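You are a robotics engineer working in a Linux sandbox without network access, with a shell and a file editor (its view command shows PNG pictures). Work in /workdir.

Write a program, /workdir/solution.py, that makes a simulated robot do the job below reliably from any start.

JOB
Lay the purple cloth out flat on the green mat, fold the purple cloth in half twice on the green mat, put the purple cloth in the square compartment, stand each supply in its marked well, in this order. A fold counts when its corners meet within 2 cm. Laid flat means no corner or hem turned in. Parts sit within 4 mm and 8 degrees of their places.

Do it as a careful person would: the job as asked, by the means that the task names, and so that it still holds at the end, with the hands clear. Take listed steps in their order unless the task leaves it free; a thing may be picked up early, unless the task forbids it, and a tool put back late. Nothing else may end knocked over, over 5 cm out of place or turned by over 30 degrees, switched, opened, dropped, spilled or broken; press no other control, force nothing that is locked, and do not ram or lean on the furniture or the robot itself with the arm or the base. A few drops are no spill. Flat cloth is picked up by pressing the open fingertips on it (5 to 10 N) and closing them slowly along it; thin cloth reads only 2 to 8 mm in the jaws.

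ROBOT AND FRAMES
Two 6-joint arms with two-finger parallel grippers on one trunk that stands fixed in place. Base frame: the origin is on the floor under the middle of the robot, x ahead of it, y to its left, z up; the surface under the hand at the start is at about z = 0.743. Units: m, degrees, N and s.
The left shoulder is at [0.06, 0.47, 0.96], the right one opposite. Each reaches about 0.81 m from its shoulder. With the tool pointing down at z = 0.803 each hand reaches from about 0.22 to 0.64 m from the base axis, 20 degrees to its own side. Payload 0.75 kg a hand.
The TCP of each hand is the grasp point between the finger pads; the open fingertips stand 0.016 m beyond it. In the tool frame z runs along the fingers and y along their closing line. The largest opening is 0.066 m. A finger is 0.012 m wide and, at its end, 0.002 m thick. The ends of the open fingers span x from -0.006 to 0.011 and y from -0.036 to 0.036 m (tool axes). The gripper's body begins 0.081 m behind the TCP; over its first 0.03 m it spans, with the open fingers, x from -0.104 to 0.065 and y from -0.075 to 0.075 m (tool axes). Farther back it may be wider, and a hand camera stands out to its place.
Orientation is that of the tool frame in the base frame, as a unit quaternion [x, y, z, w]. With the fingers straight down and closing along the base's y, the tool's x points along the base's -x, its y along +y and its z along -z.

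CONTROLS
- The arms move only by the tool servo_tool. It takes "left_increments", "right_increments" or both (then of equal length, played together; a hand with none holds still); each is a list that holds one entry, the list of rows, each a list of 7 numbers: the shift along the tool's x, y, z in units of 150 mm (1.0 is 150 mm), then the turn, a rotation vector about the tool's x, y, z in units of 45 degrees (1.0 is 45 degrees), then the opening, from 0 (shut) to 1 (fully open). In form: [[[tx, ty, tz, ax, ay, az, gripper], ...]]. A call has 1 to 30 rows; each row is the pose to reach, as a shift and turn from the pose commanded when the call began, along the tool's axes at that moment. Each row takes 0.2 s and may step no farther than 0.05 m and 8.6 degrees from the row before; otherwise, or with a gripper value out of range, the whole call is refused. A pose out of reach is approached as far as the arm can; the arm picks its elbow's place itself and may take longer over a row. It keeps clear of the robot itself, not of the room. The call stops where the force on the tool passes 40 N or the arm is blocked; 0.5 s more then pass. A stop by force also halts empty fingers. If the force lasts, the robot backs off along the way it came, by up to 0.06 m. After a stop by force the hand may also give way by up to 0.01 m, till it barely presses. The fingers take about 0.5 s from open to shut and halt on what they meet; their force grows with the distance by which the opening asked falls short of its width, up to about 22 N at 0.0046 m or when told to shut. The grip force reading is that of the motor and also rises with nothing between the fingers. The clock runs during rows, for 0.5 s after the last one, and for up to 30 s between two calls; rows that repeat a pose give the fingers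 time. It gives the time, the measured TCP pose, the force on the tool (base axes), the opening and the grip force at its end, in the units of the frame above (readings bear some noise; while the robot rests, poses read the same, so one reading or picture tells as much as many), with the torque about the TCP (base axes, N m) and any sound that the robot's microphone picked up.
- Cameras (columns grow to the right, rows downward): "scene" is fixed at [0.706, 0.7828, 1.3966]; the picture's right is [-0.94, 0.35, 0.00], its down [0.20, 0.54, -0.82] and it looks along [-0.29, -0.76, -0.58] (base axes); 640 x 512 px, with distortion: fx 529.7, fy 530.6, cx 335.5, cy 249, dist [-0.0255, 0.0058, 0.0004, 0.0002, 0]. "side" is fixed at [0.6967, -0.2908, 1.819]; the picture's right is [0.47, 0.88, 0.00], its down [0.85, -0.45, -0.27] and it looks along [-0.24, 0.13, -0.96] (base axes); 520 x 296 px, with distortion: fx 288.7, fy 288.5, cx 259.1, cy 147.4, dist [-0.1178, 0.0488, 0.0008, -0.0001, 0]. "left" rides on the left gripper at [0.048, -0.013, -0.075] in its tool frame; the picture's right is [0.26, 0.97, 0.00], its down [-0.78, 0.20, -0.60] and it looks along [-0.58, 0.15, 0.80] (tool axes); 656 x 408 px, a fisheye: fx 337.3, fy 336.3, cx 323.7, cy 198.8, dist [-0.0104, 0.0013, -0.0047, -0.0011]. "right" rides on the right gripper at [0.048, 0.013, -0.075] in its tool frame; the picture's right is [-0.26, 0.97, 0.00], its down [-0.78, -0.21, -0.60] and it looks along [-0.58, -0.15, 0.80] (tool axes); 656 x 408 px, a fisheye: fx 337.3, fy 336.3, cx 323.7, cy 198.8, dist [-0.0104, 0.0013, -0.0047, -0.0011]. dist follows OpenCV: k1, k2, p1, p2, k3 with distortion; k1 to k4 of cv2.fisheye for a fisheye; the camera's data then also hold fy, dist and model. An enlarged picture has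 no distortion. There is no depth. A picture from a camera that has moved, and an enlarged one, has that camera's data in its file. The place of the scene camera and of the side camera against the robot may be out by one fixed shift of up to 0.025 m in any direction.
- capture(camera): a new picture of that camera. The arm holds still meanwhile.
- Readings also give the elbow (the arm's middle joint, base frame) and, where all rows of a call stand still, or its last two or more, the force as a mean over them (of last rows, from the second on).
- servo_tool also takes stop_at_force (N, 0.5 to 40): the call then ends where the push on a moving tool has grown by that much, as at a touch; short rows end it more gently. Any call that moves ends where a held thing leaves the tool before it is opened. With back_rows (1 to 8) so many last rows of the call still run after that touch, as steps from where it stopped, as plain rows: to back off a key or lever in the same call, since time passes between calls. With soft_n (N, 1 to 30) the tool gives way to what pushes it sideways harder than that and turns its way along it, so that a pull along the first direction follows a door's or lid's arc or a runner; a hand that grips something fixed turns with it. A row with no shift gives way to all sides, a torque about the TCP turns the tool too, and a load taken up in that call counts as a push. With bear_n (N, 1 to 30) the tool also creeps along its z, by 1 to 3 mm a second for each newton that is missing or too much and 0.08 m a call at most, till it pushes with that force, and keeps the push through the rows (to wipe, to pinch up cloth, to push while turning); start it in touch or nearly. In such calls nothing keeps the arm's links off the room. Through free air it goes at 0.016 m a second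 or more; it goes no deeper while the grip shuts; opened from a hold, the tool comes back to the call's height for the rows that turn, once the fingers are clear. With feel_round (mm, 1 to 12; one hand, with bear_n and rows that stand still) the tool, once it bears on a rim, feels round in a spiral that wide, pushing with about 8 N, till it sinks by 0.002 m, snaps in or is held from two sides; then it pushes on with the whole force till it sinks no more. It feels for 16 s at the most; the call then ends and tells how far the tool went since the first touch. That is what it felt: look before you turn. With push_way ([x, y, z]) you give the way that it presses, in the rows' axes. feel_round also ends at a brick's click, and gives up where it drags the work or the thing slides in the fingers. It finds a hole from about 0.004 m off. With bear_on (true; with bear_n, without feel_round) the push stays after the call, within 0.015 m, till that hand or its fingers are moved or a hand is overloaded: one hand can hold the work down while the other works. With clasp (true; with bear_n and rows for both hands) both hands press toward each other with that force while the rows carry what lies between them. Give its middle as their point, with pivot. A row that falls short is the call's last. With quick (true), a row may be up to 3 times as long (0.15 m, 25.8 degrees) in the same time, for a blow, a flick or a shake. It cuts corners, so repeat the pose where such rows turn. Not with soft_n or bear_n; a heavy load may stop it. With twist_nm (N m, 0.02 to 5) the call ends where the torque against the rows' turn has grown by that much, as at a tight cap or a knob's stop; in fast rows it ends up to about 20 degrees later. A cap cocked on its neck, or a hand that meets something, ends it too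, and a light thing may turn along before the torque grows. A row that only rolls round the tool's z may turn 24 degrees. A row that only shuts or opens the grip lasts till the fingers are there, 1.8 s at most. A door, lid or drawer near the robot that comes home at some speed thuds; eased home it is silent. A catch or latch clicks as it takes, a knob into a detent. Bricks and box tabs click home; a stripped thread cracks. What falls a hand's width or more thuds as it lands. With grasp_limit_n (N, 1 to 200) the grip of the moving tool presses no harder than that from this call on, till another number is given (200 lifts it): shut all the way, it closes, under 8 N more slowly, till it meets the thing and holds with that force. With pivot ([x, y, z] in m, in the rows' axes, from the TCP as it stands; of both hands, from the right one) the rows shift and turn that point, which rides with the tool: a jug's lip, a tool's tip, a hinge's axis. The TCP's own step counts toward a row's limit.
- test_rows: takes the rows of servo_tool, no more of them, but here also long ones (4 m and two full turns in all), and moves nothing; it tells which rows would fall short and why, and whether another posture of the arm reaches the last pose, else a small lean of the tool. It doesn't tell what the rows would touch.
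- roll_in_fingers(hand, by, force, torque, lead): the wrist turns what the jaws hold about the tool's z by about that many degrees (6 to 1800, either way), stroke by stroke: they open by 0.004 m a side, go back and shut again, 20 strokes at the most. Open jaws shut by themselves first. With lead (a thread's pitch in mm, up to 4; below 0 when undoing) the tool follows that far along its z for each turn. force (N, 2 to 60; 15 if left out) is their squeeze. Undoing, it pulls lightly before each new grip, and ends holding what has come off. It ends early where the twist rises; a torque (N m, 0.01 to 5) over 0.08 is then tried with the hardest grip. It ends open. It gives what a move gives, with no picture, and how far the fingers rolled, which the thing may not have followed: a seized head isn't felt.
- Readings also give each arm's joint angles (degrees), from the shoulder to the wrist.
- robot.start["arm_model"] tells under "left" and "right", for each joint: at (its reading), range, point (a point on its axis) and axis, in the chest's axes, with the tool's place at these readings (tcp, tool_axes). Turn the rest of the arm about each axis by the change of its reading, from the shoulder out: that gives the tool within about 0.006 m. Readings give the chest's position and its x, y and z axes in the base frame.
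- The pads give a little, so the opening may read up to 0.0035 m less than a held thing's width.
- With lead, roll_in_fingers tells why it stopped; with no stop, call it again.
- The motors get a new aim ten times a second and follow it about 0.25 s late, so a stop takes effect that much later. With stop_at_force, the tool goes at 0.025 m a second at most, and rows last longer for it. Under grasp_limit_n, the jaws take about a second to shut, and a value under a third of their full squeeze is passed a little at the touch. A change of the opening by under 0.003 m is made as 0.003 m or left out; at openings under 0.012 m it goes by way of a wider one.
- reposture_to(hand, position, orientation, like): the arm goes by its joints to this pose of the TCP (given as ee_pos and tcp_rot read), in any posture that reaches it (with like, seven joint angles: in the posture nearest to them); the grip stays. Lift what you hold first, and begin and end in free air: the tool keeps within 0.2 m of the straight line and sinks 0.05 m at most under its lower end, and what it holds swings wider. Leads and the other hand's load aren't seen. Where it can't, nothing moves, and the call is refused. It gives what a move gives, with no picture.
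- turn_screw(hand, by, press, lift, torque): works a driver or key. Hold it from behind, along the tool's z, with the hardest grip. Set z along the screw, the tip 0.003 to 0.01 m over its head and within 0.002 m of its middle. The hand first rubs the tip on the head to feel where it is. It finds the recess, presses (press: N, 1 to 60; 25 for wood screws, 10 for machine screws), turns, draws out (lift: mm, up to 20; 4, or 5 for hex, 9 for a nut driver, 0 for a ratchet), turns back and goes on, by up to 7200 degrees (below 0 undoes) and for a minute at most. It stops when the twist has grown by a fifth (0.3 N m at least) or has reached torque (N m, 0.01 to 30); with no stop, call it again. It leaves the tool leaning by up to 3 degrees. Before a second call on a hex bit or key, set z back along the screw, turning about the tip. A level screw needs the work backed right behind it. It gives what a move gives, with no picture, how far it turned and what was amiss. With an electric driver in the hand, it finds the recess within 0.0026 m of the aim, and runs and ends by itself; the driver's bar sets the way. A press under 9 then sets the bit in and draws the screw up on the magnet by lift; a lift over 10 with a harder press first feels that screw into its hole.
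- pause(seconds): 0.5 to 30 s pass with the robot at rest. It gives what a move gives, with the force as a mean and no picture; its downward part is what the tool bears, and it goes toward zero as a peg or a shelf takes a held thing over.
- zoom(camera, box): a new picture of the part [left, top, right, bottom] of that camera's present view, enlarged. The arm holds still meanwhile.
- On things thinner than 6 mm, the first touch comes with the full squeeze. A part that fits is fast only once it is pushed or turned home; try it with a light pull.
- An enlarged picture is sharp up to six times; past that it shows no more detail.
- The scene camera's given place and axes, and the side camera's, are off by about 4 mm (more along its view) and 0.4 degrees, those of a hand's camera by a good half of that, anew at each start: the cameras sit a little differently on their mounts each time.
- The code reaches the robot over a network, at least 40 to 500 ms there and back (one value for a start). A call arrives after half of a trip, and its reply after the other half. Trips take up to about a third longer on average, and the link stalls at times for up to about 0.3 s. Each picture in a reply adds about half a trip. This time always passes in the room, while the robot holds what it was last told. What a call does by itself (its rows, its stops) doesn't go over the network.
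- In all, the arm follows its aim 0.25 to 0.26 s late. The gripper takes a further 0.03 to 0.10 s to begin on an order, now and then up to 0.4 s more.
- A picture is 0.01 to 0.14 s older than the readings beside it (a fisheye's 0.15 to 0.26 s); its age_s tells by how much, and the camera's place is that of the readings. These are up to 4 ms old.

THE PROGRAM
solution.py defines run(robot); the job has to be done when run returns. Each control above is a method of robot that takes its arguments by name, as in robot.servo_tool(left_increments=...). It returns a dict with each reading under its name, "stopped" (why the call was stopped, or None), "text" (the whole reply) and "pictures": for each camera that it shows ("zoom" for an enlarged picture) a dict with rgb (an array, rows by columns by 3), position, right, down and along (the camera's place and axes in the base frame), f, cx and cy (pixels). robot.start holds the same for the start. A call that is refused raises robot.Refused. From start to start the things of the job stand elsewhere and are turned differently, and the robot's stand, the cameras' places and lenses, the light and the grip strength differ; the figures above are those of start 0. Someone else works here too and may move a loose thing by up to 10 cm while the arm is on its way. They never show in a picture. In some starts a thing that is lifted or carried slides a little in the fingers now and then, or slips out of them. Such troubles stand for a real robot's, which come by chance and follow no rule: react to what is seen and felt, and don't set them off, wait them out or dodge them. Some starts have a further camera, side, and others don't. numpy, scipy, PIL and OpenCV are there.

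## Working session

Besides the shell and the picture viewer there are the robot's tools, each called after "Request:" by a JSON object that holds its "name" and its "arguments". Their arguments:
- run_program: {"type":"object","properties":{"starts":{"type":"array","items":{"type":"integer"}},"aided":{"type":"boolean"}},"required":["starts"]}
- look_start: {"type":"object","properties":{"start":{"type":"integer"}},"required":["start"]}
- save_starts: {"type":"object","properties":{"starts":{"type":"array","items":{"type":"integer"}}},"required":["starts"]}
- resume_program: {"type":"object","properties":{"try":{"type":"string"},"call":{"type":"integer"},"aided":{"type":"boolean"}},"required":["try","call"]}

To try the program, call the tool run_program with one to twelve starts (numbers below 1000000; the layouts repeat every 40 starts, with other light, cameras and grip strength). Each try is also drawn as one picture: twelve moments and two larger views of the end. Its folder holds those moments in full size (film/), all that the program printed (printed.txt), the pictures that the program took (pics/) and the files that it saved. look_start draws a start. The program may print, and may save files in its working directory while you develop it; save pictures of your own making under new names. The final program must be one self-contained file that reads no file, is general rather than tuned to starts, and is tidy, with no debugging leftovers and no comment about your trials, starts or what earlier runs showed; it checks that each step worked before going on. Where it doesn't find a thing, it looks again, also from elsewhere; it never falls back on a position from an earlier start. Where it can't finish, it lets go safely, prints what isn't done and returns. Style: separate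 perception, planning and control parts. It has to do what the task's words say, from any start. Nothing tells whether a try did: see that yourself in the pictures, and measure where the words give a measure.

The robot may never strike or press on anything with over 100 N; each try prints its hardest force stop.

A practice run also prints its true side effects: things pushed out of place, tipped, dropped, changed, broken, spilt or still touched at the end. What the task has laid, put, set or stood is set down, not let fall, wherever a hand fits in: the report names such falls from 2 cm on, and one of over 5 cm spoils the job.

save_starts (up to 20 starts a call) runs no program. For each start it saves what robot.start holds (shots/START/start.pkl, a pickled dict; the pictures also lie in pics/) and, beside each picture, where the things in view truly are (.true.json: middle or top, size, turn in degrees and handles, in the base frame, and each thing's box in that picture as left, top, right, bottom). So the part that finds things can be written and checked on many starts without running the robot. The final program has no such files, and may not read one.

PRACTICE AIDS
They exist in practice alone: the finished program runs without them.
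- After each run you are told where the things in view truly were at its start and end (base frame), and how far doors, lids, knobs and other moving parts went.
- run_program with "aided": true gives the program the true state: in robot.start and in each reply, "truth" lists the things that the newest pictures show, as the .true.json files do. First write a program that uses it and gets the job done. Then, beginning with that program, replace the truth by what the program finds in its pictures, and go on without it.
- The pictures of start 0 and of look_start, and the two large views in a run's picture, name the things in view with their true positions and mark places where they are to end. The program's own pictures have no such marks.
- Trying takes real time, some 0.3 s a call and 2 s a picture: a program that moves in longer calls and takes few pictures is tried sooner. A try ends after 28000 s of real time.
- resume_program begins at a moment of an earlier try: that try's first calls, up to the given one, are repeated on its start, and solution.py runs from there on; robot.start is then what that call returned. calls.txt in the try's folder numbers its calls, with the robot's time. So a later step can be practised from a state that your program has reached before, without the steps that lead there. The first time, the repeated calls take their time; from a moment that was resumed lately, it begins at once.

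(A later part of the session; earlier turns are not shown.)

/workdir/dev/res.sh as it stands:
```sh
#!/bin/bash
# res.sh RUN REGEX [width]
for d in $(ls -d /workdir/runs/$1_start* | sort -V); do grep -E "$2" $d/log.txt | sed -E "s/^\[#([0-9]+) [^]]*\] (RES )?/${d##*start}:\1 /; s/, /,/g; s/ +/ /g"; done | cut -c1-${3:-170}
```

```bash
cd /workdir/dev; ./res.sh 022 "RES|DISAGREE|faults" 210
```

```text
0:30 nipped [('l',0.0,22,0,[[26,-28,-26]])]
0:44 nipped [('l',2.3,30,0,[[11,-11,4]])]
0:51 0 after trail: area 0.28 open 0.28 corners(mm,mat) [[-159,-12,1],[-132,20,5],[133,176,12],[-6,119,4]]
0:63 nipped [('l',1.9,21,19,[[-32,-6,15]]),('r',2.0,21,0,[[-29,18,-2]])]
0:70 taut 0.368 5.9 [0.0019,0.002]
0:77 1 after skew: area 0.68 open 0.65 corners(mm,mat) [[-95,-210,1],[-176,-20,1],[-155,195,24],[54,88,1]]
0:89 nipped [('l',2.3,25,41,[[14,-1,-4]]),('r',0.0,21,0,[[-18,-16,-42]])]
0:96 2 after skew: area 0.70 open 0.67 corners(mm,mat) [[-95,-209,1],[-176,-20,1],[-138,194,21],[58,83,1]]
0:107 nipped [('l',2.5,34,32,[[11,-13,-3]]),('r',2.3,29,0,[[-20,-8,0]])]
0:110 taut 0.291 9.6 [0.0025,0.0023]
0:115 3 after hem: area 1.00 open 0.97 corners(mm,mat) [[-223,-128,11],[104,-116,2],[94,213,11],[-217,186,12]]
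0:115 faults [[10,3,4,6],[7,3,5,4]] [334,328,333,322]
0:125 4 after hem: area 1.02 open 0.98 corners(mm,mat) [[-185,-143,15],[140,-145,3],[140,188,11],[-170,175,17]]
0:125 faults [[14,10,2,8],[4,3,6,3]] [335,334,332,332]
0:136 nipped [('l',1.6,25,37,[[20,-2,10]]),('r',2.4,25,36,[[-19,-1,-4]])]
0:138 taut 0.292 4.2 [0.0016,0.0023]
0:143 5 after hem: area 0.94 open 0.92 corners(mm,mat) [[89,-155,1],[-206,-133,15],[-215,184,-1],[87,151,1]]
0:143 faults [[3,1,3,4],[5,3,10,2]] [333,306,337,300]
0:153 6 after hem: area 0.95 open 0.91 corners(mm,mat) [[128,-148,1],[-165,-124,16],[-169,198,2],[134,158,1]]
0:153 faults [[3,15,1,5],[2,2,10,2]] [337,310,333,302]
0:164 nipped [('l',2.3,25,42,[[3,0,-4]]),('r',2.6,27,32,[[-20,0,6]])]
0:167 taut 0.294 4.7 [0.0023,0.0024]
0:172 7 after hem: area 0.90 open 0.86 corners(mm,mat) [[-199,-143,3],[77,-109,1],[49,216,9],[-202,168,2]]
0:172 faults [[2,2,9,4],[6,3,4,3]] [331,300,339,285]
0:183 nipped [('l',1.8,21,2,[[12,0,11]]),('r',2.4,21,20,[[-14,0,0]])]
0:186 taut 0.323 6.0 [0.0018,0.0023]
0:191 8 after hem: area 0.86 open 0.83 corners(mm,mat) [[41,-188,1],[-222,-136,18],[-185,170,26],[86,119,1]]
0:191 faults [[3,4,6,8],[8,3,6,2]] [333,279,338,272]
0:201 nipped [('l',2.3,27,36,[[1,8,-14]]),('r',2.2,21,1,[[-19,6,-12]])]
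0:204 taut 0.31 4.4 [0.0022,0.0022]
0:209 9 after hem: area 0.81 open 0.78 corners(mm,mat) [[-184,-145,4],[68,-74,1],[-14,229,-1],[-189,173,10]]
0:209 faults [[4,1,5,7],[4,3,7,2]] [331,281,341,245]
0:220 nipped [('l',0.0,21,0,[[14,7,-33]]),('r',2.0,22,23,[[-1,-1,1]])]
0:225 10 after hem: area 0.81 open 0.77 corners(mm,mat) [[-177,-146,3],[70,-73,1],[-12,227,1],[-187,173,12]]
0:225 faults [[5,2,7,5],[3,3,10,4]] [333,288,339,235]
0:236 nipped [('l',2.2,29,0,[[24,16,-19]]),('r',1.9,31,26,[[-2,-1,8]])]
0:239 taut 0.298 5.5 [0.0022,0.0019]
0:244 11 after hem: area 0.78 open 0.75 corners(mm,mat) [[39,-151,3],[-211,-109,19],[-171,188,7],[52,160,1]]
0:255 nipped [('l',2.9,21,19,[[13,0,-2]]),('r',2.4,21,6,[[-19,-1,-14]])]
0:258 taut 0.311 7.8 [0.0029,0.0025]
0:263 12 after hem: area 0.92 open 0.9 corners(mm,mat) [[-191,-135,2],[71,-101,1],[74,214,8],[-230,175,9]]
0:263 faults [[7,0,19,2],[9,3,4,4]] [331,296,338,304]
0:274 nipped [('l',1.9,21,13,[[16,0,12]]),('r',2.4,21,15,[[3,-1,-2]])]
0:277 taut 0.325 3.9 [0.0019,0.0023]
0:282 13 after hem: area 0.93 open 0.9 corners(mm,mat) [[74,-176,1],[-198,-128,13],[-192,184,1],[99,140,1]]
0:282 faults [[6,9,2,8],[3,2,3,2]] [335,294,338,307]
0:293 nipped [('l',3.1,25,42,[[10,1,-10]]),('r',3.6,21,14,[[-23,2,-5]])]
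0:295 taut 0.3 4.9 [0.003,0.0034]
0:300 14 after hem: area 0.88 open 0.84 corners(mm,mat) [[-175,-140,11],[87,-90,1],[49,226,7],[-223,167,18]]
0:300 faults [[5,4,21,6],[5,2,4,15]] [307,308,337,288]
0:311 nipped [('l',1.7,21,2,[[11,0,13]]),('r',2.5,21,25,[[-6,-2,-3]])]
0:315 taut 0.337 6.9 [0.0017,0.0026]
0:320 15 after hem: area 0.94 open 0.91 corners(mm,mat) [[75,-182,1],[-197,-138,11],[-197,173,1],[124,131,1]]
0:320 faults [[3,8,2,8],[3,2,7,3]] [332,296,337,314]
1:32 nipped [('l',2.3,22,0,[[25,0,0]])]
1:39 0 after trail: area 0.54 open 0.53 corners(mm,mat) [[-185,-16,2],[-45,34,1],[230,204,6],[36,84,1]]
1:51 nipped [('l',1.6,25,28,[[-1,0,17]]),('r',1.8,21,0,[[-65,-16,-24]])]
1:53 taut 0.419 -0.7 [0.0016,0.0016]
1:60 1 after skew: area 0.63 open 0.61 corners(mm,mat) [[-98,-233,1],[39,-27,3],[-151,239,6],[111,31,1]]
1:71 nipped [('l',0.7,21,0,[[-3,-24,-11]]),('r',1.6,27,27,[[-11,1,4]])]
1:76 2 after skew: area 0.64 open 0.62 corners(mm,mat) [[-90,-226,1],[42,-14,4],[-118,245,-2],[121,27,2]]
1:87 nipped [('l',2.3,38,38,[[11,-14,-9]]),('r',2.2,29,0,[[-23,2,1]])]
1:90 taut 0.287 6.0 [0.0023,0.0022]
1:95 3 after hem: area 1.01 open 0.97 corners(mm,mat) [[-161,-138,15],[159,-119,2],[144,212,9],[-177,181,14]]
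1:95 faults [[9,5,3,8],[3,3,2,3]] [333,329,332,330]
1:105 4 after hem: area 1.02 open 0.97 corners(mm,mat) [[-138,-151,15],[183,-147,2],[182,188,7],[-145,171,14]]
1:105 faults [[8,7,2,7],[4,3,2,2]] [332,328,335,336]
1:114 nipped [('r',1.8,19,6,[[4,-1,15]])]
1:119 curled open 0.97 corners(mm,mat) [[-131,-156,15],[181,-153,11],[189,178,7],[-139,167,14]]
1:131 nipped [('l',1.8,19,0,[[-3,0,18]]),('r',1.4,19,0,[[19,0,8]])]
1:134 look {'l': -7,'r': -15} [7,16] corner err [[3,-1,-6],[7,1,-10]]
1:137 look {'l': -2,'r': 2} [-4,6] corner err [[2,-2,-6],[4,3,-11]]
1:138 laid {'l': [-0.4,-1.2,-2.1],'r': [-0.2,1.6,0.8]} open 0.5 corners(mm,mat) [[1,-144,15],[11,-146,2],[95,178,1],[75,168,22]]
1:144 fold1 [[-1,6,0],[2,0,2]] [337,168,336,167] [[-62,223],[-149,-103],[13,-146],[99,179]]
1:155 nipped [('l',2.0,21,31,[[135,0,-43],[143,30,-1]]),('r',2.0,21,0,[[19,0,6],[6,-28,-36]])]
1:157 second 0.001 12.0 z -34 behind [0.0,1.0]
1:175 nipped [('l',2.0,21,30,[[132,27,3],[141,32,4]]),('r',2.2,21,0,[[12,-1,12],[21,2,13]])]
1:177 second 0.0016 9.0 z 12 behind [0.0,1.0]
1:180 look {'l': -27,'r': -11} [6] corner err [[-1,2,-1]]
1:183 look {'l': -14,'r': -1} [-2] corner err [[0,1,-1]]
1:184 laid {'l': [-0.2,-1.6,6.9],'r': [1.3,2.2,4.2]} open 0.26 corners(mm,mat) [[48,9,25],[39,11,26],[56,19,4],[56,15,4]]
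1:190 fold2 25 [[3,-7,2],[3,-11,3],[2,7,5],[-8,11,6]] [165,173,172,178]
1:200 nipped [('r',2.9,30,0,[[65,128,-34],[89,126,-37]])]
1:205 box 28 [-1,-17,7] [[66,75,10],[53,59,9],[76,72,6],[79,68,6]]
2:32 nipped [('l',1.8,22,0,[[24,12,0]])]
2:39 0 after trail: area 0.61 open 0.6 corners(mm,mat) [[-173,-38,1],[-48,102,2],[225,199,2],[25,133,1]]
2:51 nipped [('l',1.6,27,33,[[4,2,7]]),('r',0.0,21,0,[[-66,-10,-31]])]
2:58 1 after trail: area 0.62 open 0.61 corners(mm,mat) [[-169,-46,1],[-39,106,2],[233,194,-2],[31,137,1]]
2:69 nipped [('l',3.2,31,33,[[16,4,6]]),('r',2.2,29,0,[[-60,-30,-8]])]
2:72 taut 0.417 1.5 [0.003,0.0022]
2:77 2 after skew: area 0.51 open 0.5 corners(mm,mat) [[-128,-230,1],[45,-5,3],[-148,231,34],[78,28,1]]
2:88 nipped [('l',1.6,21,0,[[13,0,30]]),('r',1.8,25,22,[[-9,-5,-13]])]
2:91 taut 0.317 5.7 [0.0016,0.0016]
2:96 3 after hem: area 0.95 open 0.92 corners(mm,mat) [[163,-147,1],[131,187,1],[-187,161,21],[-156,-148,18]]
2:96 faults [[4,6,6,5],[3,2,2,2]] [314,323,341,307]
2:106 4 after hem: area 1.00 open 0.97 corners(mm,mat) [[189,-149,1],[188,187,1],[-142,191,11],[-131,-138,19]]
2:106 faults [[3,7,2,4],[3,2,2,2]] [330,324,338,324]
2:116 5 after hem: area 1.01 open 0.98 corners(mm,mat) [[175,-155,1],[177,178,1],[-155,190,4],[-155,-143,14]]
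2:116 faults [[2,1,2,4],[3,2,2,3]] [333,325,334,330]
2:128 nipped [('l',1.6,19,0,[[-19,-3,8]]),('r',1.6,19,0,[[13,2,17]])]
2:131 look {'l': -7,'r': -20} [4,4] corner err [[1,0,1],[-1,1,1]]
2:134 look {'l': 1,'r': 1} [0,-1] corner err [[0,0,1],[-1,1,1]]
2:135 laid {'l': [0.6,-2.5,-0.2],'r': [0.1,0.7,0.2]} open 0.51 corners(mm,mat) [[41,-156,1],[100,173,1],[91,175,15],[25,-149,21]]
2:141 fold1 [[-2,1,12],[-4,4,2]] [338,165,338,168] [[-64,209],[-125,-124],[37,-154],[101,177]]
2:153 nipped [('l',1.8,18,0,[[-15,-1,15],[-19,-16,-49]]),('r',1.6,18,0,[[-58,-5,14],[-61,-22,-43]])]
2:154 trial left 0 step 0.0018 F 7.0 bite 18 gap 0.0018 behind 1.0
2:155 trial right 0 step 0.0018 F 7.0 bite 18 gap 0.0016 behind 1.0
2:173 nipped [('l',1.8,18,0,[[-66,-19,-44],[-77,-20,-23]]),('r',0.0,18,0,[[74,-17,-42],[83,-14,-42]])]
2:174 trial left 1 step 0.0006 F 15.0 bite 18 gap 0.0018 behind 1.0
2:175 trial right 1 step 0.0006 F 15.0 bite 18 gap 0.0 behind 1.0
2:193 nipped [('l',1.6,23,8,[[40,-26,-5],[57,-15,-40]])]
2:194 trial left 2 step 0.0006 F 15.0 bite 23 gap 0.0016 behind 1.0
2:211 nipped [('r',1.8,18,0,[[-85,-31,-35],[-116,-9,-44]])]
2:212 trial right 3 step 0.0012 F 15.0 bite 18 gap 0.0018 behind 1.0
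2:218 after trials [[23,-21,14],[-30,-19,0]]
2:229 nipped [('l',2.4,25,38,[[115,46,-19],[130,74,-19]]),('r',0.0,21,0,[[22,-15,-23],[-5,-31,-23]])]
2:231 second 0.001 12.0 z -23 behind [0.0,0.67]
2:249 nipped [('l',2.8,25,43,[[113,44,-26],[129,57,-26]]),('r',0.0,21,0,[[9,-34,-40],[-12,-36,-40]])]
2:251 second 0.0016 9.0 z -40 behind [0.0,1.0]
2:266 nipped [('l',2.4,27,43,[[94,64,-25],[92,103,17]]),('r',1.6,21,0,[[16,0,10],[-10,-29,-32]])]
2:268 second 0.0004 12.0 z -17 behind [0.89,1.0]
2:273 no nips
3:29 nipped [('l',2.3,22,0,[[10,0,13]])]
3:36 0 after trail: area 0.54 open 0.53 corners(mm,mat) [[-240,67,-12],[-63,86,8],[209,211,1],[-42,58,1]]
3:47 nipped [('l',1.8,27,22,[[7,-13,1]]),('r',0.0,21,0,[[-83,-7,-41]])]
3:54 1 after trail: area 0.54 open 0.53 corners(mm,mat) [[-235,77,-8],[-56,91,11],[210,214,1],[-34,65,1]]
3:65 nipped [('l',2.3,34,27,[[8,-8,0]]),('r',2.3,29,0,[[-43,-29,-20]])]
3:70 taut 0.385 5.3 [0.0023,0.0021]
3:75 2 after skew: area 0.37 open 0.37 corners(mm,mat) [[-128,-174,7],[9,-14,2],[-175,230,3],[30,-6,6]]
3:87 nipped [('l',1.8,21,0,[[15,0,12]]),('r',0.0,21,0,[[-26,-16,-37]])]
3:94 3 after skew: area 0.38 open 0.38 corners(mm,mat) [[-126,-172,6],[14,-22,1],[-169,237,9],[30,-10,5]]
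3:106 nipped [('l',1.8,29,0,[[25,-3,11]]),('r',2.5,29,0,[[-16,-2,16]])]
3:109 taut 0.295 7.2 [0.0018,0.0021]
3:116 4 after hem: area 0.96 open 0.92 corners(mm,mat) [[193,-119,1],[129,211,1],[-172,165,21],[-143,-147,1]]
3:116 faults [[2,3,10,4],[4,2,4,3]] [305,342,339,308]
3:126 5 after hem: area 1.02 open 0.98 corners(mm,mat) [[182,-145,1],[180,189,1],[-154,187,2],[-148,-139,1]]
3:126 faults [[3,0,5,2],[3,3,2,2]] [331,330,334,335]
3:135 nipped [('r',1.8,19,8,[[17,-8,-2]])]
3:140 curled open 0.96 corners(mm,mat) [[182,-150,6],[182,181,1],[-150,185,3],[-144,-140,1]]
3:151 nipped [('l',9.2,19,0,[[-18,-4,13]]),('r',2.1,19,0,[[8,0,2]])]
3:154 look {'l': -8,'r': -23} [4,6] corner err [[0,1,1],[3,2,-4]]
3:157 look {'l': 0,'r': 2} [-2,0] corner err [[1,0,1],[2,3,-4]]
3:158 laid {'l': [0.9,0.5,1.1],'r': [0.1,-0.5,-0.2]} open 0.49 corners(mm,mat) [[23,-154,2],[85,170,1],[72,171,30],[9,-141,7]]
3:162 fold1 [[14,-2,3],[-5,9,18]] [336,166,335,167] [[-73,204],[-138,-126],[25,-156],[91,172]]
3:173 nipped [('l',2.1,25,32,[[110,73,20],[117,72,14]]),('r',2.5,21,0,[[17,2,18],[22,-3,12]])]
3:175 second 0.001 12.0 z 12 behind [0.0,1.0]
3:178 look {'l': -34,'r': -29} [-30] corner err [[0,1,-1]]
3:181 look {'l': 5,'r': 1} [0] corner err [[0,1,-1]]
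3:182 laid {'l': [0.2,-1.1,8.6],'r': [0.3,2.7,3.5]} open 0.25 corners(mm,mat) [[87,24,28],[78,50,1],[89,49,7],[87,28,30]]
3:186 fold2 17 [[-11,0,1],[1,0,5],[6,2,6],[6,-1,13]] [168,170,168,170]
3:196 nipped [('r',3.0,30,0,[[76,130,-35],[96,119,-26]])]
3:201 box 45 [7,-15,7] [[104,43,8],[71,74,3],[86,69,8],[90,65,5]]
4:33 nipped [('l',2.8,22,0,[[-19,0,0]])]
4:41 0 after trail: area 0.37 open 0.37 corners(mm,mat) [[-97,-82,8],[-35,-19,2],[155,220,19],[-19,136,5]]
4:52 nipped [('l',0.0,25,30,[[-2,-1,27]]),('r',2.6,21,16,[[-41,-35,-17]])]
4:57 1 after trail: area 0.39 open 0.39 corners(mm,mat) [[-98,-82,9],[-50,2,3],[164,219,36],[-29,149,3]]
4:69 nipped [('l',0.0,38,43,[[-15,-25,-16]]),('r',2.2,29,20,[[-43,-47,-22]])]
4:76 2 after trail: area 0.39 open 0.39 corners(mm,mat) [[-102,-77,5],[-56,7,3],[131,197,13],[-29,155,3]]
4:88 nipped [('l',2.4,44,27,[[21,-40,4]]),('r',2.5,37,21,[[-18,-49,-32]])]
4:90 taut 0.23 4.2 [0.0024,0.0026]
4:95 3 after hem: area 0.23 open 0.23 corners(mm,mat) [[-153,-108,1],[-206,-60,33],[-267,176,-29],[-164,-32,25]]
4:104 4 after hem: area 0.23 open 0.23 corners(mm,mat) [[-153,-108,1],[-206,-60,33],[-267,176,-29],[-164,-32,25]]
4:112 5 after hem: area 0.23 open 0.23 corners(mm,mat) [[-153,-108,1],[-206,-60,33],[-267,176,-29],[-164,-32,25]]
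4:121 6 after hem: area 0.23 open 0.23 corners(mm,mat) [[-153,-108,1],[-206,-60,33],[-267,176,-30],[-164,-32,25]]
4:130 nipped [('l',2.4,45,0,[[-59,-22,-8]])]
4:136 7 after trail: area 0.27 open 0.28 corners(mm,mat) [[-53,29,15],[18,91,17],[160,265,-2],[106,83,22]]
4:146 nipped [('l',1.7,21,0,[[27,4,13]])]
4:152 8 after trail: area 0.38 open 0.37 corners(mm,mat) [[187,204,7],[-48,84,1],[-128,-106,15],[-2,101,1]]
4:165 nipped [('l',2.8,21,0,[[27,21,-28]]),('r',1.8,21,0,[[17,-2,26]])]
4:167 taut 0.246 5.3 [0.0028,0.0017]
4:174 9 after hem: area 0.87 open 0.83 corners(mm,mat) [[74,259,-2],[-154,142,1],[-202,-107,10],[96,-50,20]]
4:174 faults [[27,4,22,11],[7,3,2,18]] [289,323,335,294]
4:185 nipped [('l',1.8,21,0,[[9,0,1]]),('r',1.9,21,16,[[-2,0,23]])]
4:187 taut 0.297 5.8 [0.0016,0.0018]
4:192 10 after hem: area 0.97 open 0.93 corners(mm,mat) [[-190,175,20],[92,163,1],[129,-152,3],[-199,-141,1]]
4:192 faults [[9,4,7,28],[3,2,13,7]] [314,330,339,325]
4:204 nipped [('l',2.3,21,13,[[0,0,-3]]),('r',2.3,21,13,[[-14,-1,-2]])]
4:208 taut 0.336 6.5 [0.0023,0.0022]
4:215 11 after hem: area 0.99 open 0.95 corners(mm,mat) [[98,219,1],[-186,166,14],[-186,-141,14],[124,-109,12]]
4:215 faults [[26,2,7,1],[13,3,2,2]] [336,318,332,332]
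4:227 nipped [('l',1.9,21,5,[[19,-1,6]]),('r',1.7,21,21,[[-3,-1,14]])]
4:231 taut 0.337 6.0 [0.0019,0.0017]
4:238 12 after hem: area 1.00 open 0.95 corners(mm,mat) [[-195,180,2],[96,155,1],[135,-153,4],[-195,-141,1]]
4:238 faults [[1,6,4,29],[5,2,11,2]] [329,328,336,327]
4:249 nipped [('l',3.2,21,14,[[-5,0,-2]]),('r',0.0,21,15,[[-9,-27,-32]])]
4:256 13 after hem: area 0.99 open 0.94 corners(mm,mat) [[-189,185,2],[107,155,1],[133,-148,1],[-191,-140,1]]
4:256 faults [[1,6,7,28],[5,2,10,2]] [333,325,334,322]
4:267 nipped [('l',2.6,38,39,[[-25,-6,-3]]),('r',2.2,29,8,[[28,-5,1]])]
4:270 taut 0.275 3.8 [0.0025,0.0022]
4:275 14 after hem: area 0.98 open 0.95 corners(mm,mat) [[96,220,1],[111,-94,1],[-183,-138,1],[-201,166,-2]]
4:275 faults [[14,4,26,1],[5,4,5,4]] [326,327,330,328]
4:286 nipped [('l',1.9,21,4,[[12,1,10]]),('r',2.3,21,10,[[-1,-1,-1]])]
4:289 taut 0.318 6.6 [0.002,0.0023]
4:294 15 after hem: area 0.90 open 0.87 corners(mm,mat) [[-190,168,19],[-180,-125,2],[93,-171,10],[92,149,22]]
4:294 faults [[4,5,3,15],[4,3,4,2]] [329,284,335,309]
4:305 nipped [('l',1.9,21,16,[[7,0,20]]),('r',1.9,21,0,[[-20,1,12]])]
4:309 taut 0.335 8.0 [0.0019,0.0019]
5:32 nipped [('l',1.9,22,0,[[16,0,-4]])]
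5:39 0 after trail: area 0.48 open 0.47 corners(mm,mat) [[-153,-75,1],[-21,65,4],[220,205,7],[73,139,1]]
5:50 1 after trail: area 0.48 open 0.47 corners(mm,mat) [[-153,-75,1],[-21,65,4],[219,205,8],[71,141,1]]
5:61 2 after trail: area 0.48 open 0.47 corners(mm,mat) [[-153,-75,1],[-21,65,4],[218,206,8],[70,142,1]]
5:72 3 after trail: area 0.48 open 0.47 corners(mm,mat) [[-153,-75,1],[-21,65,4],[217,206,8],[70,142,1]]
5:83 4 after trail: area 0.48 open 0.48 corners(mm,mat) [[-153,-75,1],[-21,65,4],[215,207,9],[68,144,1]]
< truncated lines 205-296 >
...3 gap 0.0013 behind 0.86
8:123 nipped [('l',0.0,23,0,[[-72,-18,-40],[-76,-19,-37]]),('r',2.1,23,0,[[68,-25,-18],[77,-16,-20]])]
8:124 trial left 1 step 0.0 F 7.0 bite 23 gap 0.0 behind 1.0
8:125 trial right 1 step 0.0 F 7.0 bite 23 gap 0.0021 behind 1.0
8:142 nipped [('l',1.8,19,28,[[39,2,28],[44,-45,-30]])]
8:143 trial left 2 step 0.0012 F 15.0 bite 19 gap 0.0018 behind 1.0
8:158 nipped [('r',2.3,18,5,[[-78,-40,-24],[-111,-35,-26]])]
8:159 trial right 3 step 0.0006 F 15.0 bite 18 gap 0.0023 behind 0.91
8:164 after trials [[4,-2,4],[15,26,2]]
8:164 no nips
9:32 nipped [('l',1.9,22,0,[[-14,-5,-13]])]
9:39 0 after trail: area 0.31 open 0.32 corners(mm,mat) [[-61,-19,1],[-51,17,22],[216,215,1],[-62,134,1]]
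9:51 nipped [('l',1.6,25,29,[[-3,-10,1]]),('r',2.2,21,24,[[18,0,-2]])]
9:56 taut 0.314 4.7 [0.0013,0.0022]
9:63 1 after hem: area 0.94 open 0.9 corners(mm,mat) [[137,-195,1],[169,139,4],[-109,171,14],[-174,-134,7]]
9:63 faults [[1,3,2,4],[2,2,3,3]] [327,311,337,301]
9:73 2 after hem: area 0.95 open 0.91 corners(mm,mat) [[197,-153,1],[188,181,4],[-94,177,4],[-119,-135,7]]
9:73 faults [[2,3,3,3],[2,2,3,1]] [334,309,333,307]
9:83 3 after hem: area 0.95 open 0.92 corners(mm,mat) [[179,-143,1],[170,191,4],[-113,189,4],[-137,-124,5]]
9:83 faults [[0,3,2,2],[2,2,2,2]] [336,308,333,309]
9:95 nipped [('l',1.9,21,16,[[9,0,0]]),('r',1.9,21,14,[[-7,0,-2]])]
9:99 taut 0.336 6.5 [0.0016,0.0013]
9:106 4 after hem: area 1.03 open 0.99 corners(mm,mat) [[-121,-141,6],[-157,170,10],[168,207,1],[174,-116,21]]
9:106 faults [[11,13,18,4],[6,2,2,2]] [333,332,338,337]
9:117 nipped [('l',0.0,21,14,[[11,-28,-26]]),('r',2.6,21,13,[[-11,1,18]])]
9:122 5 after hem: area 1.03 open 0.99 corners(mm,mat) [[-117,-129,6],[-140,183,10],[186,206,1],[183,-122,18]]
9:122 faults [[11,15,12,3],[6,2,2,2]] [332,332,339,336]
9:133 nipped [('l',2.2,29,22,[[21,-10,-1]]),('r',1.9,29,19,[[-6,-1,22]])]
9:135 taut 0.279 5.3 [0.0022,0.0019]
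9:140 6 after hem: area 0.95 open 0.91 corners(mm,mat) [[132,-162,3],[166,154,1],[-123,178,6],[-142,-136,33]]
9:140 faults [[1,4,13,11],[2,2,8,2]] [336,305,336,310]
9:152 nipped [('l',1.9,21,18,[[8,0,0]]),('r',2.2,21,0,[[-14,-1,2]])]
9:155 taut 0.318 6.2 [0.0016,0.0022]
9:162 7 after hem: area 1.03 open 0.99 corners(mm,mat) [[-126,-143,9],[-152,172,9],[174,194,2],[180,-139,13]]
9:162 faults [[10,13,4,5],[4,2,2,2]] [335,332,338,337]
9:172 nipped [('l',1.9,21,17,[[4,-12,-9]]),('r',1.9,21,15,[[-13,0,16]])]
9:176 taut 0.336 10.7 [0.0019,0.0019]
9:181 8 after hem: area 1.03 open 0.98 corners(mm,mat) [[167,-131,1],[175,187,1],[-149,190,15],[-147,-143,2]]
9:181 faults [[6,3,11,9],[2,2,3,2]] [337,333,335,333]
9:192 nipped [('l',2.2,21,14,[[3,0,-1]]),('r',3.5,21,14,[[-11,-1,-3]])]
9:196 taut 0.336 9.3 [0.0019,0.0035]
9:201 9 after hem: area 1.03 open 0.98 corners(mm,mat) [[-151,-139,8],[-152,176,9],[174,178,3],[162,-158,1]]
9:201 faults [[9,10,3,6],[3,2,2,2]] [332,329,341,334]
9:211 10 after hem: area 1.03 open 1.0 corners(mm,mat) [[-127,-140,8],[-138,179,9],[189,185,2],[185,-148,1]]
9:211 faults [[9,13,3,3],[5,2,2,2]] [334,333,337,336]
9:222 nipped [('l',1.9,21,28,[[3,-12,-10]]),('r',1.9,21,15,[[-8,0,-3]])]
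9:225 taut 0.322 6.5 [0.0019,0.0022]
9:230 11 after hem: area 0.95 open 0.92 corners(mm,mat) [[140,-140,5],[158,181,1],[-130,188,4],[-125,-137,6]]
9:230 faults [[1,3,14,9],[2,2,7,2]] [336,304,337,309]
9:241 nipped [('l',1.9,21,11,[[6,0,0]]),('r',2.2,21,2,[[-13,-1,-4]])]
9:245 taut 0.336 10.1 [0.0019,0.0022]
9:250 12 after hem: area 1.02 open 0.99 corners(mm,mat) [[-150,-141,7],[-178,174,9],[147,201,2],[158,-131,1]]
9:250 faults [[9,15,9,4],[3,3,2,2]] [333,327,341,335]
9:261 nipped [('l',0.0,21,6,[[10,-28,-28]]),('r',1.9,21,10,[[-12,-1,-1]])]
9:268 13 after hem: area 1.02 open 0.99 corners(mm,mat) [[-145,-142,6],[-170,176,9],[151,197,2],[162,-127,1]]
9:268 faults [[10,16,12,4],[3,4,2,2]] [335,331,335,334]
9:280 nipped [('l',2.2,29,10,[[20,-9,1]]),('r',1.9,29,13,[[-22,-7,4]])]
9:284 taut 0.317 4.0 [0.0026,0.0019]
9:291 14 after hem: area 1.01 open 0.97 corners(mm,mat) [[173,-131,4],[169,187,1],[-145,176,16],[-128,-153,7]]
9:291 faults [[6,11,16,11],[3,3,5,2]] [338,333,334,325]
9:302 nipped [('l',1.9,21,12,[[6,0,0]]),('r',2.2,21,18,[[-22,-4,6]])]
9:304 taut 0.293 3.5 [0.0019,0.0019]
9:309 15 after hem: area 0.95 open 0.92 corners(mm,mat) [[-133,-151,9],[-138,166,14],[157,179,6],[153,-153,1]]
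9:309 faults [[5,6,8,4],[3,2,2,2]] [335,305,338,308]
10:31 nipped [('l',1.5,22,0,[[13,0,6]])]
10:39 0 after trail: area 0.43 open 0.43 corners(mm,mat) [[-116,-125,1],[-85,63,7],[204,184,11],[-1,102,4]]
10:50 nipped [('l',2.5,25,36,[[15,0,6]]),('r',1.9,21,0,[[-66,-1,7]])]
10:54 taut 0.414 -0.0 [0.0025,0.0019]
10:59 1 after skew: area 0.51 open 0.5 corners(mm,mat) [[-164,-152,1],[57,-34,1],[-133,234,19],[84,19,1]]
10:70 nipped [('l',1.9,21,0,[[14,-4,26]]),('r',1.9,25,22,[[-16,-2,3]])]
10:73 taut 0.295 8.2 [0.0019,0.0019]
10:78 2 after hem: area 0.78 open 0.75 corners(mm,mat) [[184,-131,1],[80,79,1],[-161,170,11],[-142,-127,11]]
10:90 nipped [('l',2.5,21,0,[[-15,0,5]]),('r',1.9,21,0,[[14,1,14]])]
10:93 taut 0.304 4.5 [0.0022,0.0019]
10:100 3 after hem: area 1.00 open 0.95 corners(mm,mat) [[177,-148,1],[96,139,4],[-175,170,17],[-155,-152,11]]
10:100 faults [[2,8,6,39],[2,2,18,13]] [327,341,338,321]
10:111 nipped [('l',2.2,21,1,[[-10,14,-9]]),('r',2.2,21,12,[[-9,0,9]])]
10:114 taut 0.318 4.5 [0.0022,0.0022]
10:119 4 after hem: area 0.98 open 0.95 corners(mm,mat) [[-163,-149,3],[-131,128,5],[126,222,1],[165,-102,1]]
10:119 faults [[39,5,6,3],[25,2,2,11]] [327,333,335,324]
10:129 nipped [('l',2.2,21,0,[[19,-2,10]]),('r',1.9,21,19,[[-10,-1,-2]])]
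10:131 taut 0.306 3.9 [0.0022,0.0019]
10:136 5 after hem: area 1.02 open 0.98 corners(mm,mat) [[161,-158,11],[166,164,8],[-164,184,8],[-161,-135,10]]
10:136 faults [[1,11,5,7],[5,2,2,4]] [331,336,336,329]
10:146 6 after hem: area 1.03 open 0.98 corners(mm,mat) [[187,-144,11],[185,179,8],[-148,189,10],[-137,-135,10]]
10:146 faults [[0,11,4,3],[5,2,2,2]] [336,336,333,331]
10:157 nipped [('l',1.9,22,24,[[2,0,14]]),('r',1.9,21,18,[[-6,0,12]])]
10:160 taut 0.314 6.2 [0.0012,0.0015]
10:165 7 after hem: area 1.03 open 0.99 corners(mm,mat) [[-165,-145,1],[-174,171,1],[158,203,1],[155,-119,1]]
10:165 faults [[9,6,13,1],[2,2,2,2]] [334,335,338,332]
10:177 nipped [('l',1.9,21,13,[[12,0,3]]),('r',1.9,21,9,[[-9,-1,2]])]
10:181 taut 0.339 5.3 [0.0019,0.0019]
10:188 8 after hem: area 1.01 open 0.97 corners(mm,mat) [[168,-171,6],[175,149,19],[-145,174,18],[-152,-143,9]]
10:188 faults [[2,9,4,9],[4,2,2,2]] [335,327,337,326]
10:198 9 after hem: area 1.02 open 0.98 corners(mm,mat) [[191,-151,7],[182,170,20],[-138,179,18],[-130,-140,9]]
10:198 faults [[1,7,6,10],[4,2,2,2]] [334,331,338,326]
10:208 10 after hem: area 1.02 open 0.97 corners(mm,mat) [[182,-145,7],[169,174,20],[-157,184,11],[-141,-138,9]]
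10:208 faults [[1,7,6,9],[5,2,2,2]] [336,330,337,328]
10:218 nipped [('l',1.5,19,0,[[-14,1,13]]),('r',1.9,19,0,[[2,0,3]])]
10:221 look {'l': -10,'r': -18} [-26,-3] corner err [[10,-6,-18],[2,0,-5]]
10:224 look {'l': -3,'r': -15} [-15,7] corner err [[6,-6,-18],[2,1,-5]]
10:225 laid {'l': [-0.1,-0.1,-1.2],'r': [0.1,-0.3,-0.4]} open 0.51 corners(mm,mat) [[47,-179,8],[90,150,8],[77,150,18],[21,-164,8]]
10:229 fold1 [[-1,-2,1],[13,-10,5]] [340,168,338,169] [[-78,173],[-114,-165],[53,-183],[90,153]]
10:240 nipped [('l',2.5,18,0,[[-17,-2,12],[-17,-1,14]]),('r',1.5,18,0,[[-44,8,11],[-57,-19,-35]])]
10:241 trial left 0 step 0.0018 F 15.0 bite 18 gap 0.0025 behind 1.0
10:242 trial right 0 step 0.0018 F 15.0 bite 18 gap 0.0015 behind 1.0
10:258 nipped [('l',2.2,23,0,[[-56,-21,-30],[-73,-8,11]]),('r',2.5,18,0,[[70,-12,-17],[78,-20,-17]])]
10:259 trial left 1 step 0.0018 F 15.0 bite 23 gap 0.0022 behind 0.89
10:260 trial right 1 step 0.0018 F 15.0 bite 18 gap 0.0025 behind 0.56
10:275 nipped [('l',1.9,18,13,[[56,-5,-16],[52,-19,-34]])]
10:276 trial left 2 step 0.0018 F 15.0 bite 18 gap 0.0019 behind 1.0
10:291 nipped [('r',2.5,23,0,[[-85,-35,-26],[-109,-37,-20]])]
10:292 trial right 3 step 0.0 F 7.0 bite 23 gap 0.0025 behind 0.89
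10:297 after trials [[5,-3,1],[-2,-17,5]]
10:297 no nips
13:31 nipped [('l',2.0,22,11,[[-25,-2,-6]])]
13:38 0 after trail: area 0.35 open 0.35 corners(mm,mat) [[-149,-124,9],[-61,-28,30],[115,222,11],[-116,49,12]]
13:49 nipped [('l',1.7,22,27,[[16,0,8]]),('r',2.0,21,0,[[52,40,-1]])]
13:52 taut 0.378 4.9 [0.0017,0.002]
13:57 1 after skew: area 0.51 open 0.5 corners(mm,mat) [[-191,-238,2],[27,3,1],[-176,230,6],[42,-14,1]]
13:66 nipped [('l',2.3,21,0,[[8,0,10]]),('r',2.9,25,27,[[0,-3,-4]])]
13:68 taut 0.287 3.9 [0.0026,0.0026]
13:73 2 after hem: area 0.50 open 0.5 corners(mm,mat) [[94,-193,8],[-214,-119,12],[-205,174,5],[-218,-139,14]]
13:84 nipped [('l',1.2,21,0,[[-56,-11,-13]]),('r',2.0,21,8,[[14,0,3]])]
13:87 taut 0.422 2.9 [0.0014,0.0017]
13:92 3 after skew: area 0.65 open 0.63 corners(mm,mat) [[-181,-198,4],[-30,67,1],[-118,269,7],[59,10,1]]
13:103 nipped [('l',1.7,21,0,[[12,0,11]]),('r',2.3,25,37,[[-10,-1,-3]])]
13:105 taut 0.298 5.3 [0.0017,0.0023]
13:110 4 after hem: area 0.99 open 0.97 corners(mm,mat) [[82,-207,6],[105,111,1],[-206,171,0],[-231,-135,2]]
13:110 faults [[5,5,3,18],[6,2,2,2]] [332,310,335,339]
13:121 nipped [('l',2.0,21,43,[[12,0,-4]]),('r',1.7,21,6,[[-9,0,9]])]
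13:124 taut 0.316 6.0 [0.002,0.0017]
13:131 5 after hem: area 0.93 open 0.9 corners(mm,mat) [[-181,-135,26],[-190,174,2],[102,215,5],[95,-99,1]]
13:131 faults [[6,0,18,6],[4,2,3,2]] [329,298,339,309]
13:142 nipped [('l',2.3,21,25,[[3,-1,10]]),('r',2.3,21,20,[[6,-5,-7]])]
13:145 taut 0.32 5.7 [0.0023,0.0023]
13:150 6 after hem: area 0.94 open 0.91 corners(mm,mat) [[98,-178,1],[90,140,1],[-173,161,17],[-193,-134,9]]
13:150 faults [[1,3,2,18],[9,2,4,2]] [331,305,337,307]
13:161 nipped [('l',2.0,21,28,[[3,0,-3]]),('r',2.0,21,18,[[-19,0,12]])]
13:164 taut 0.315 5.6 [0.0023,0.002]
13:169 7 after hem: area 0.84 open 0.81 corners(mm,mat) [[-172,-140,24],[-184,166,2],[37,213,1],[67,-103,9]]
13:169 faults [[1,1,5,2],[4,2,2,2]] [331,280,339,262]
13:181 nipped [('l',2.3,21,10,[[15,3,-14]]),('r',2.6,22,24,[[-7,-1,-3]])]
13:185 taut 0.343 8.1 [0.0023,0.0026]
13:192 8 after hem: area 0.85 open 0.82 corners(mm,mat) [[67,-180,1],[66,134,1],[-160,167,10],[-194,-142,8]]
13:192 faults [[1,1,6,23],[7,3,3,5]] [325,280,340,280]
13:203 nipped [('l',2.3,21,23,[[7,0,-2]]),('r',1.7,21,6,[[-20,-3,12]])]
13:206 taut 0.315 7.0 [0.0023,0.0017]
13:211 9 after hem: area 0.85 open 0.82 corners(mm,mat) [[-170,-143,20],[-187,166,2],[34,214,1],[65,-103,6]]
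13:211 faults [[2,1,6,3],[5,3,2,2]] [334,279,338,269]
13:222 nipped [('l',0.0,21,9,[[12,6,-37]]),('r',2.3,21,25,[[-12,-5,-15]])]
13:227 10 after hem: area 0.85 open 0.82 corners(mm,mat) [[-160,-145,15],[-184,166,2],[33,213,1],[77,-105,1]]
13:227 faults [[2,1,5,3],[6,2,2,3]] [336,280,337,264]
13:239 nipped [('l',4.6,29,11,[[21,3,-2]]),('r',2.6,31,26,[[-22,-1,4]])]
13:243 taut 0.322 5.9 [0.0043,0.0023]
13:250 11 after hem: area 0.86 open 0.83 corners(mm,mat) [[22,-162,1],[69,144,1],[-177,188,7],[-182,-138,4]]
13:250 faults [[2,3,1,25],[2,2,12,4]] [337,259,332,307]
13:261 nipped [('l',2.3,21,23,[[5,0,-3]]),('r',0.0,21,0,[[-15,-1,-30]])]
13:266 12 after hem: area 0.87 open 0.83 corners(mm,mat) [[28,-160,1],[72,146,1],[-170,188,7],[-174,-139,4]]
13:266 faults [[4,2,1,25],[5,2,8,5]] [337,259,336,305]
13:277 nipped [('l',2.6,29,22,[[5,0,-3]]),('r',7.5,29,5,[[-25,5,-5]])]
13:280 taut 0.302 7.6 [0.0026,0.0026]
13:285 13 after hem: area 0.81 open 0.82 corners(mm,mat) [[-227,-145,-42],[-233,163,-19],[16,191,1],[26,-142,2]]
13:285 faults [[0,1,7,6],[6,2,3,2]] [330,263,339,261]
13:297 nipped [('l',0.0,21,8,[[21,8,-46]]),('r',0.0,21,4,[[-20,4,-46]])]
13:304 14 after hem: area 0.82 open 0.84 corners(mm,mat) [[-230,-149,-32],[-231,166,-18],[17,192,1],[25,-141,1]]
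13:304 faults [[1,3,6,6],[10,2,3,4]] [334,270,337,260]
13:315 nipped [('l',2.0,29,9,[[23,3,-26]]),('r',3.2,29,7,[[-12,3,-14]])]
13:317 taut 0.299 3.6 [0.002,0.0029]
13:322 15 after hem: area 0.90 open 0.87 corners(mm,mat) [[84,-155,6],[73,165,1],[-160,180,12],[-184,-144,9]]
13:322 faults [[3,2,3,18],[3,2,3,4]] [333,294,338,291]
13:333 nipped [('l',2.0,21,20,[[5,0,-2]]),('r',2.0,21,17,[[-3,-1,13]])]
13:335 taut 0.302 4.2 [0.002,0.002]
15:32 nipped [('l',1.5,22,0,[[-21,-19,-25]])]
15:39 0 after trail: area 0.30 open 0.3 corners(mm,mat) [[-192,20,1],[-65,19,1],[119,221,1],[-72,60,26]]
15:50 nipped [('l',2.3,27,29,[[54,13,0]]),('r',1.5,21,0,[[25,41,-27]])]
15:52 taut 0.306 5.4 [0.0023,0.0015]
15:57 1 after skew: area 0.71 open 0.68 corners(mm,mat) [[-43,-207,1],[-77,-87,2],[-252,173,-12],[60,114,1]]
15:68 2 after skew: area 0.71 open 0.68 corners(mm,mat) [[-43,-207,1],[-77,-88,2],[-252,173,-12],[61,114,1]]
15:79 nipped [('l',2.3,29,0,[[-30,-16,4]]),('r',1.5,29,0,[[-74,75,-37]])]
15:83 taut 0.357 7.2 [0.0023,0.0015]
15:88 3 after hem: area 0.76 open 0.73 corners(mm,mat) [[-58,-230,1],[-68,-65,2],[-209,218,-1],[92,71,1]]
15:100 nipped [('l',2.3,25,40,[[16,0,-3]]),('r',2.3,21,0,[[-18,0,2]])]
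15:103 taut 0.327 7.9 [0.0023,0.0019]
15:110 4 after hem: area 1.01 open 0.96 corners(mm,mat) [[-195,-137,10],[128,-108,1],[120,214,2],[-199,188,16]]
15:110 faults [[11,5,9,2],[6,3,3,3]] [336,330,330,329]
15:120 nipped [('l',1.9,21,15,[[17,-1,10]]),('r',1.5,21,19,[[-10,-1,2]])]
15:122 taut 0.302 4.0 [0.0015,0.0015]
15:127 5 after hem: area 1.03 open 0.99 corners(mm,mat) [[132,-169,1],[-192,-138,11],[-189,183,2],[142,160,1]]
15:127 faults [[1,10,5,6],[3,2,2,2]] [335,334,337,334]
15:137 6 after hem: area 1.03 open 0.99 corners(mm,mat) [[155,-155,1],[-169,-140,11],[-182,182,1],[151,178,1]]
15:137 faults [[2,9,5,5],[2,3,2,3]] [334,332,339,335]
15:147 7 after hem: area 1.04 open 1.0 corners(mm,mat) [[145,-145,1],[-184,-139,12],[-195,190,1],[139,184,1]]
15:147 faults [[3,7,4,4],[3,3,2,3]] [336,334,335,337]
15:157 nipped [('r',1.9,19,10,[[10,1,13]])]
15:162 curled open 0.98 corners(mm,mat) [[141,-147,1],[-182,-141,12],[-192,188,1],[141,180,1]]
15:174 nipped [('l',1.5,19,0,[[-16,1,4]]),('r',1.9,19,0,[[7,0,14]])]
15:177 look {'l': -20,'r': -18} [-17,-7] corner err [[0,1,1],[-1,2,1]]
15:180 look {'l': -1,'r': -4} [-5,2] corner err [[0,1,1],[0,1,1]]
15:181 laid {'l': [2.0,-1.9,7.4],'r': [1.7,1.4,1.7]} open 0.51 corners(mm,mat) [[-17,-171,1],[-34,-158,22],[43,152,17],[58,147,1]]
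15:187 fold1 [[-2,3,9],[-1,9,3]] [341,169,335,166] [[-73,197],[-183,-125],[-23,-177],[84,141]]
15:199 nipped [('l',2.3,22,38,[[129,52,7],[136,50,6]]),('r',2.3,21,0,[[16,1,13],[22,-3,12]])]
15:201 second 0.001 12.0 z 12 behind [0.0,1.0]
15:204 look {'l': -19,'r': -19} [-1] corner err [[0,5,3]]
15:207 look {'l': 2,'r': 1} [0] corner err [[0,3,3]]
15:208 laid {'l': [2.0,-3.8,12.3],'r': [0.6,0.6,2.9]} open 0.25 corners(mm,mat) [[40,5,26],[37,11,28],[43,29,2],[45,24,1]]
15:214 fold2 20 [[-2,-8,1],[-3,-4,2],[2,12,4],[5,0,7]] [170,171,176,171]
15:225 nipped [('r',7.6,30,0,[[90,133,-29],[93,133,-23]])]
15:230 box 21 [-4,-7,7] [[79,65,13],[66,82,12],[67,81,6],[68,80,3]]
```

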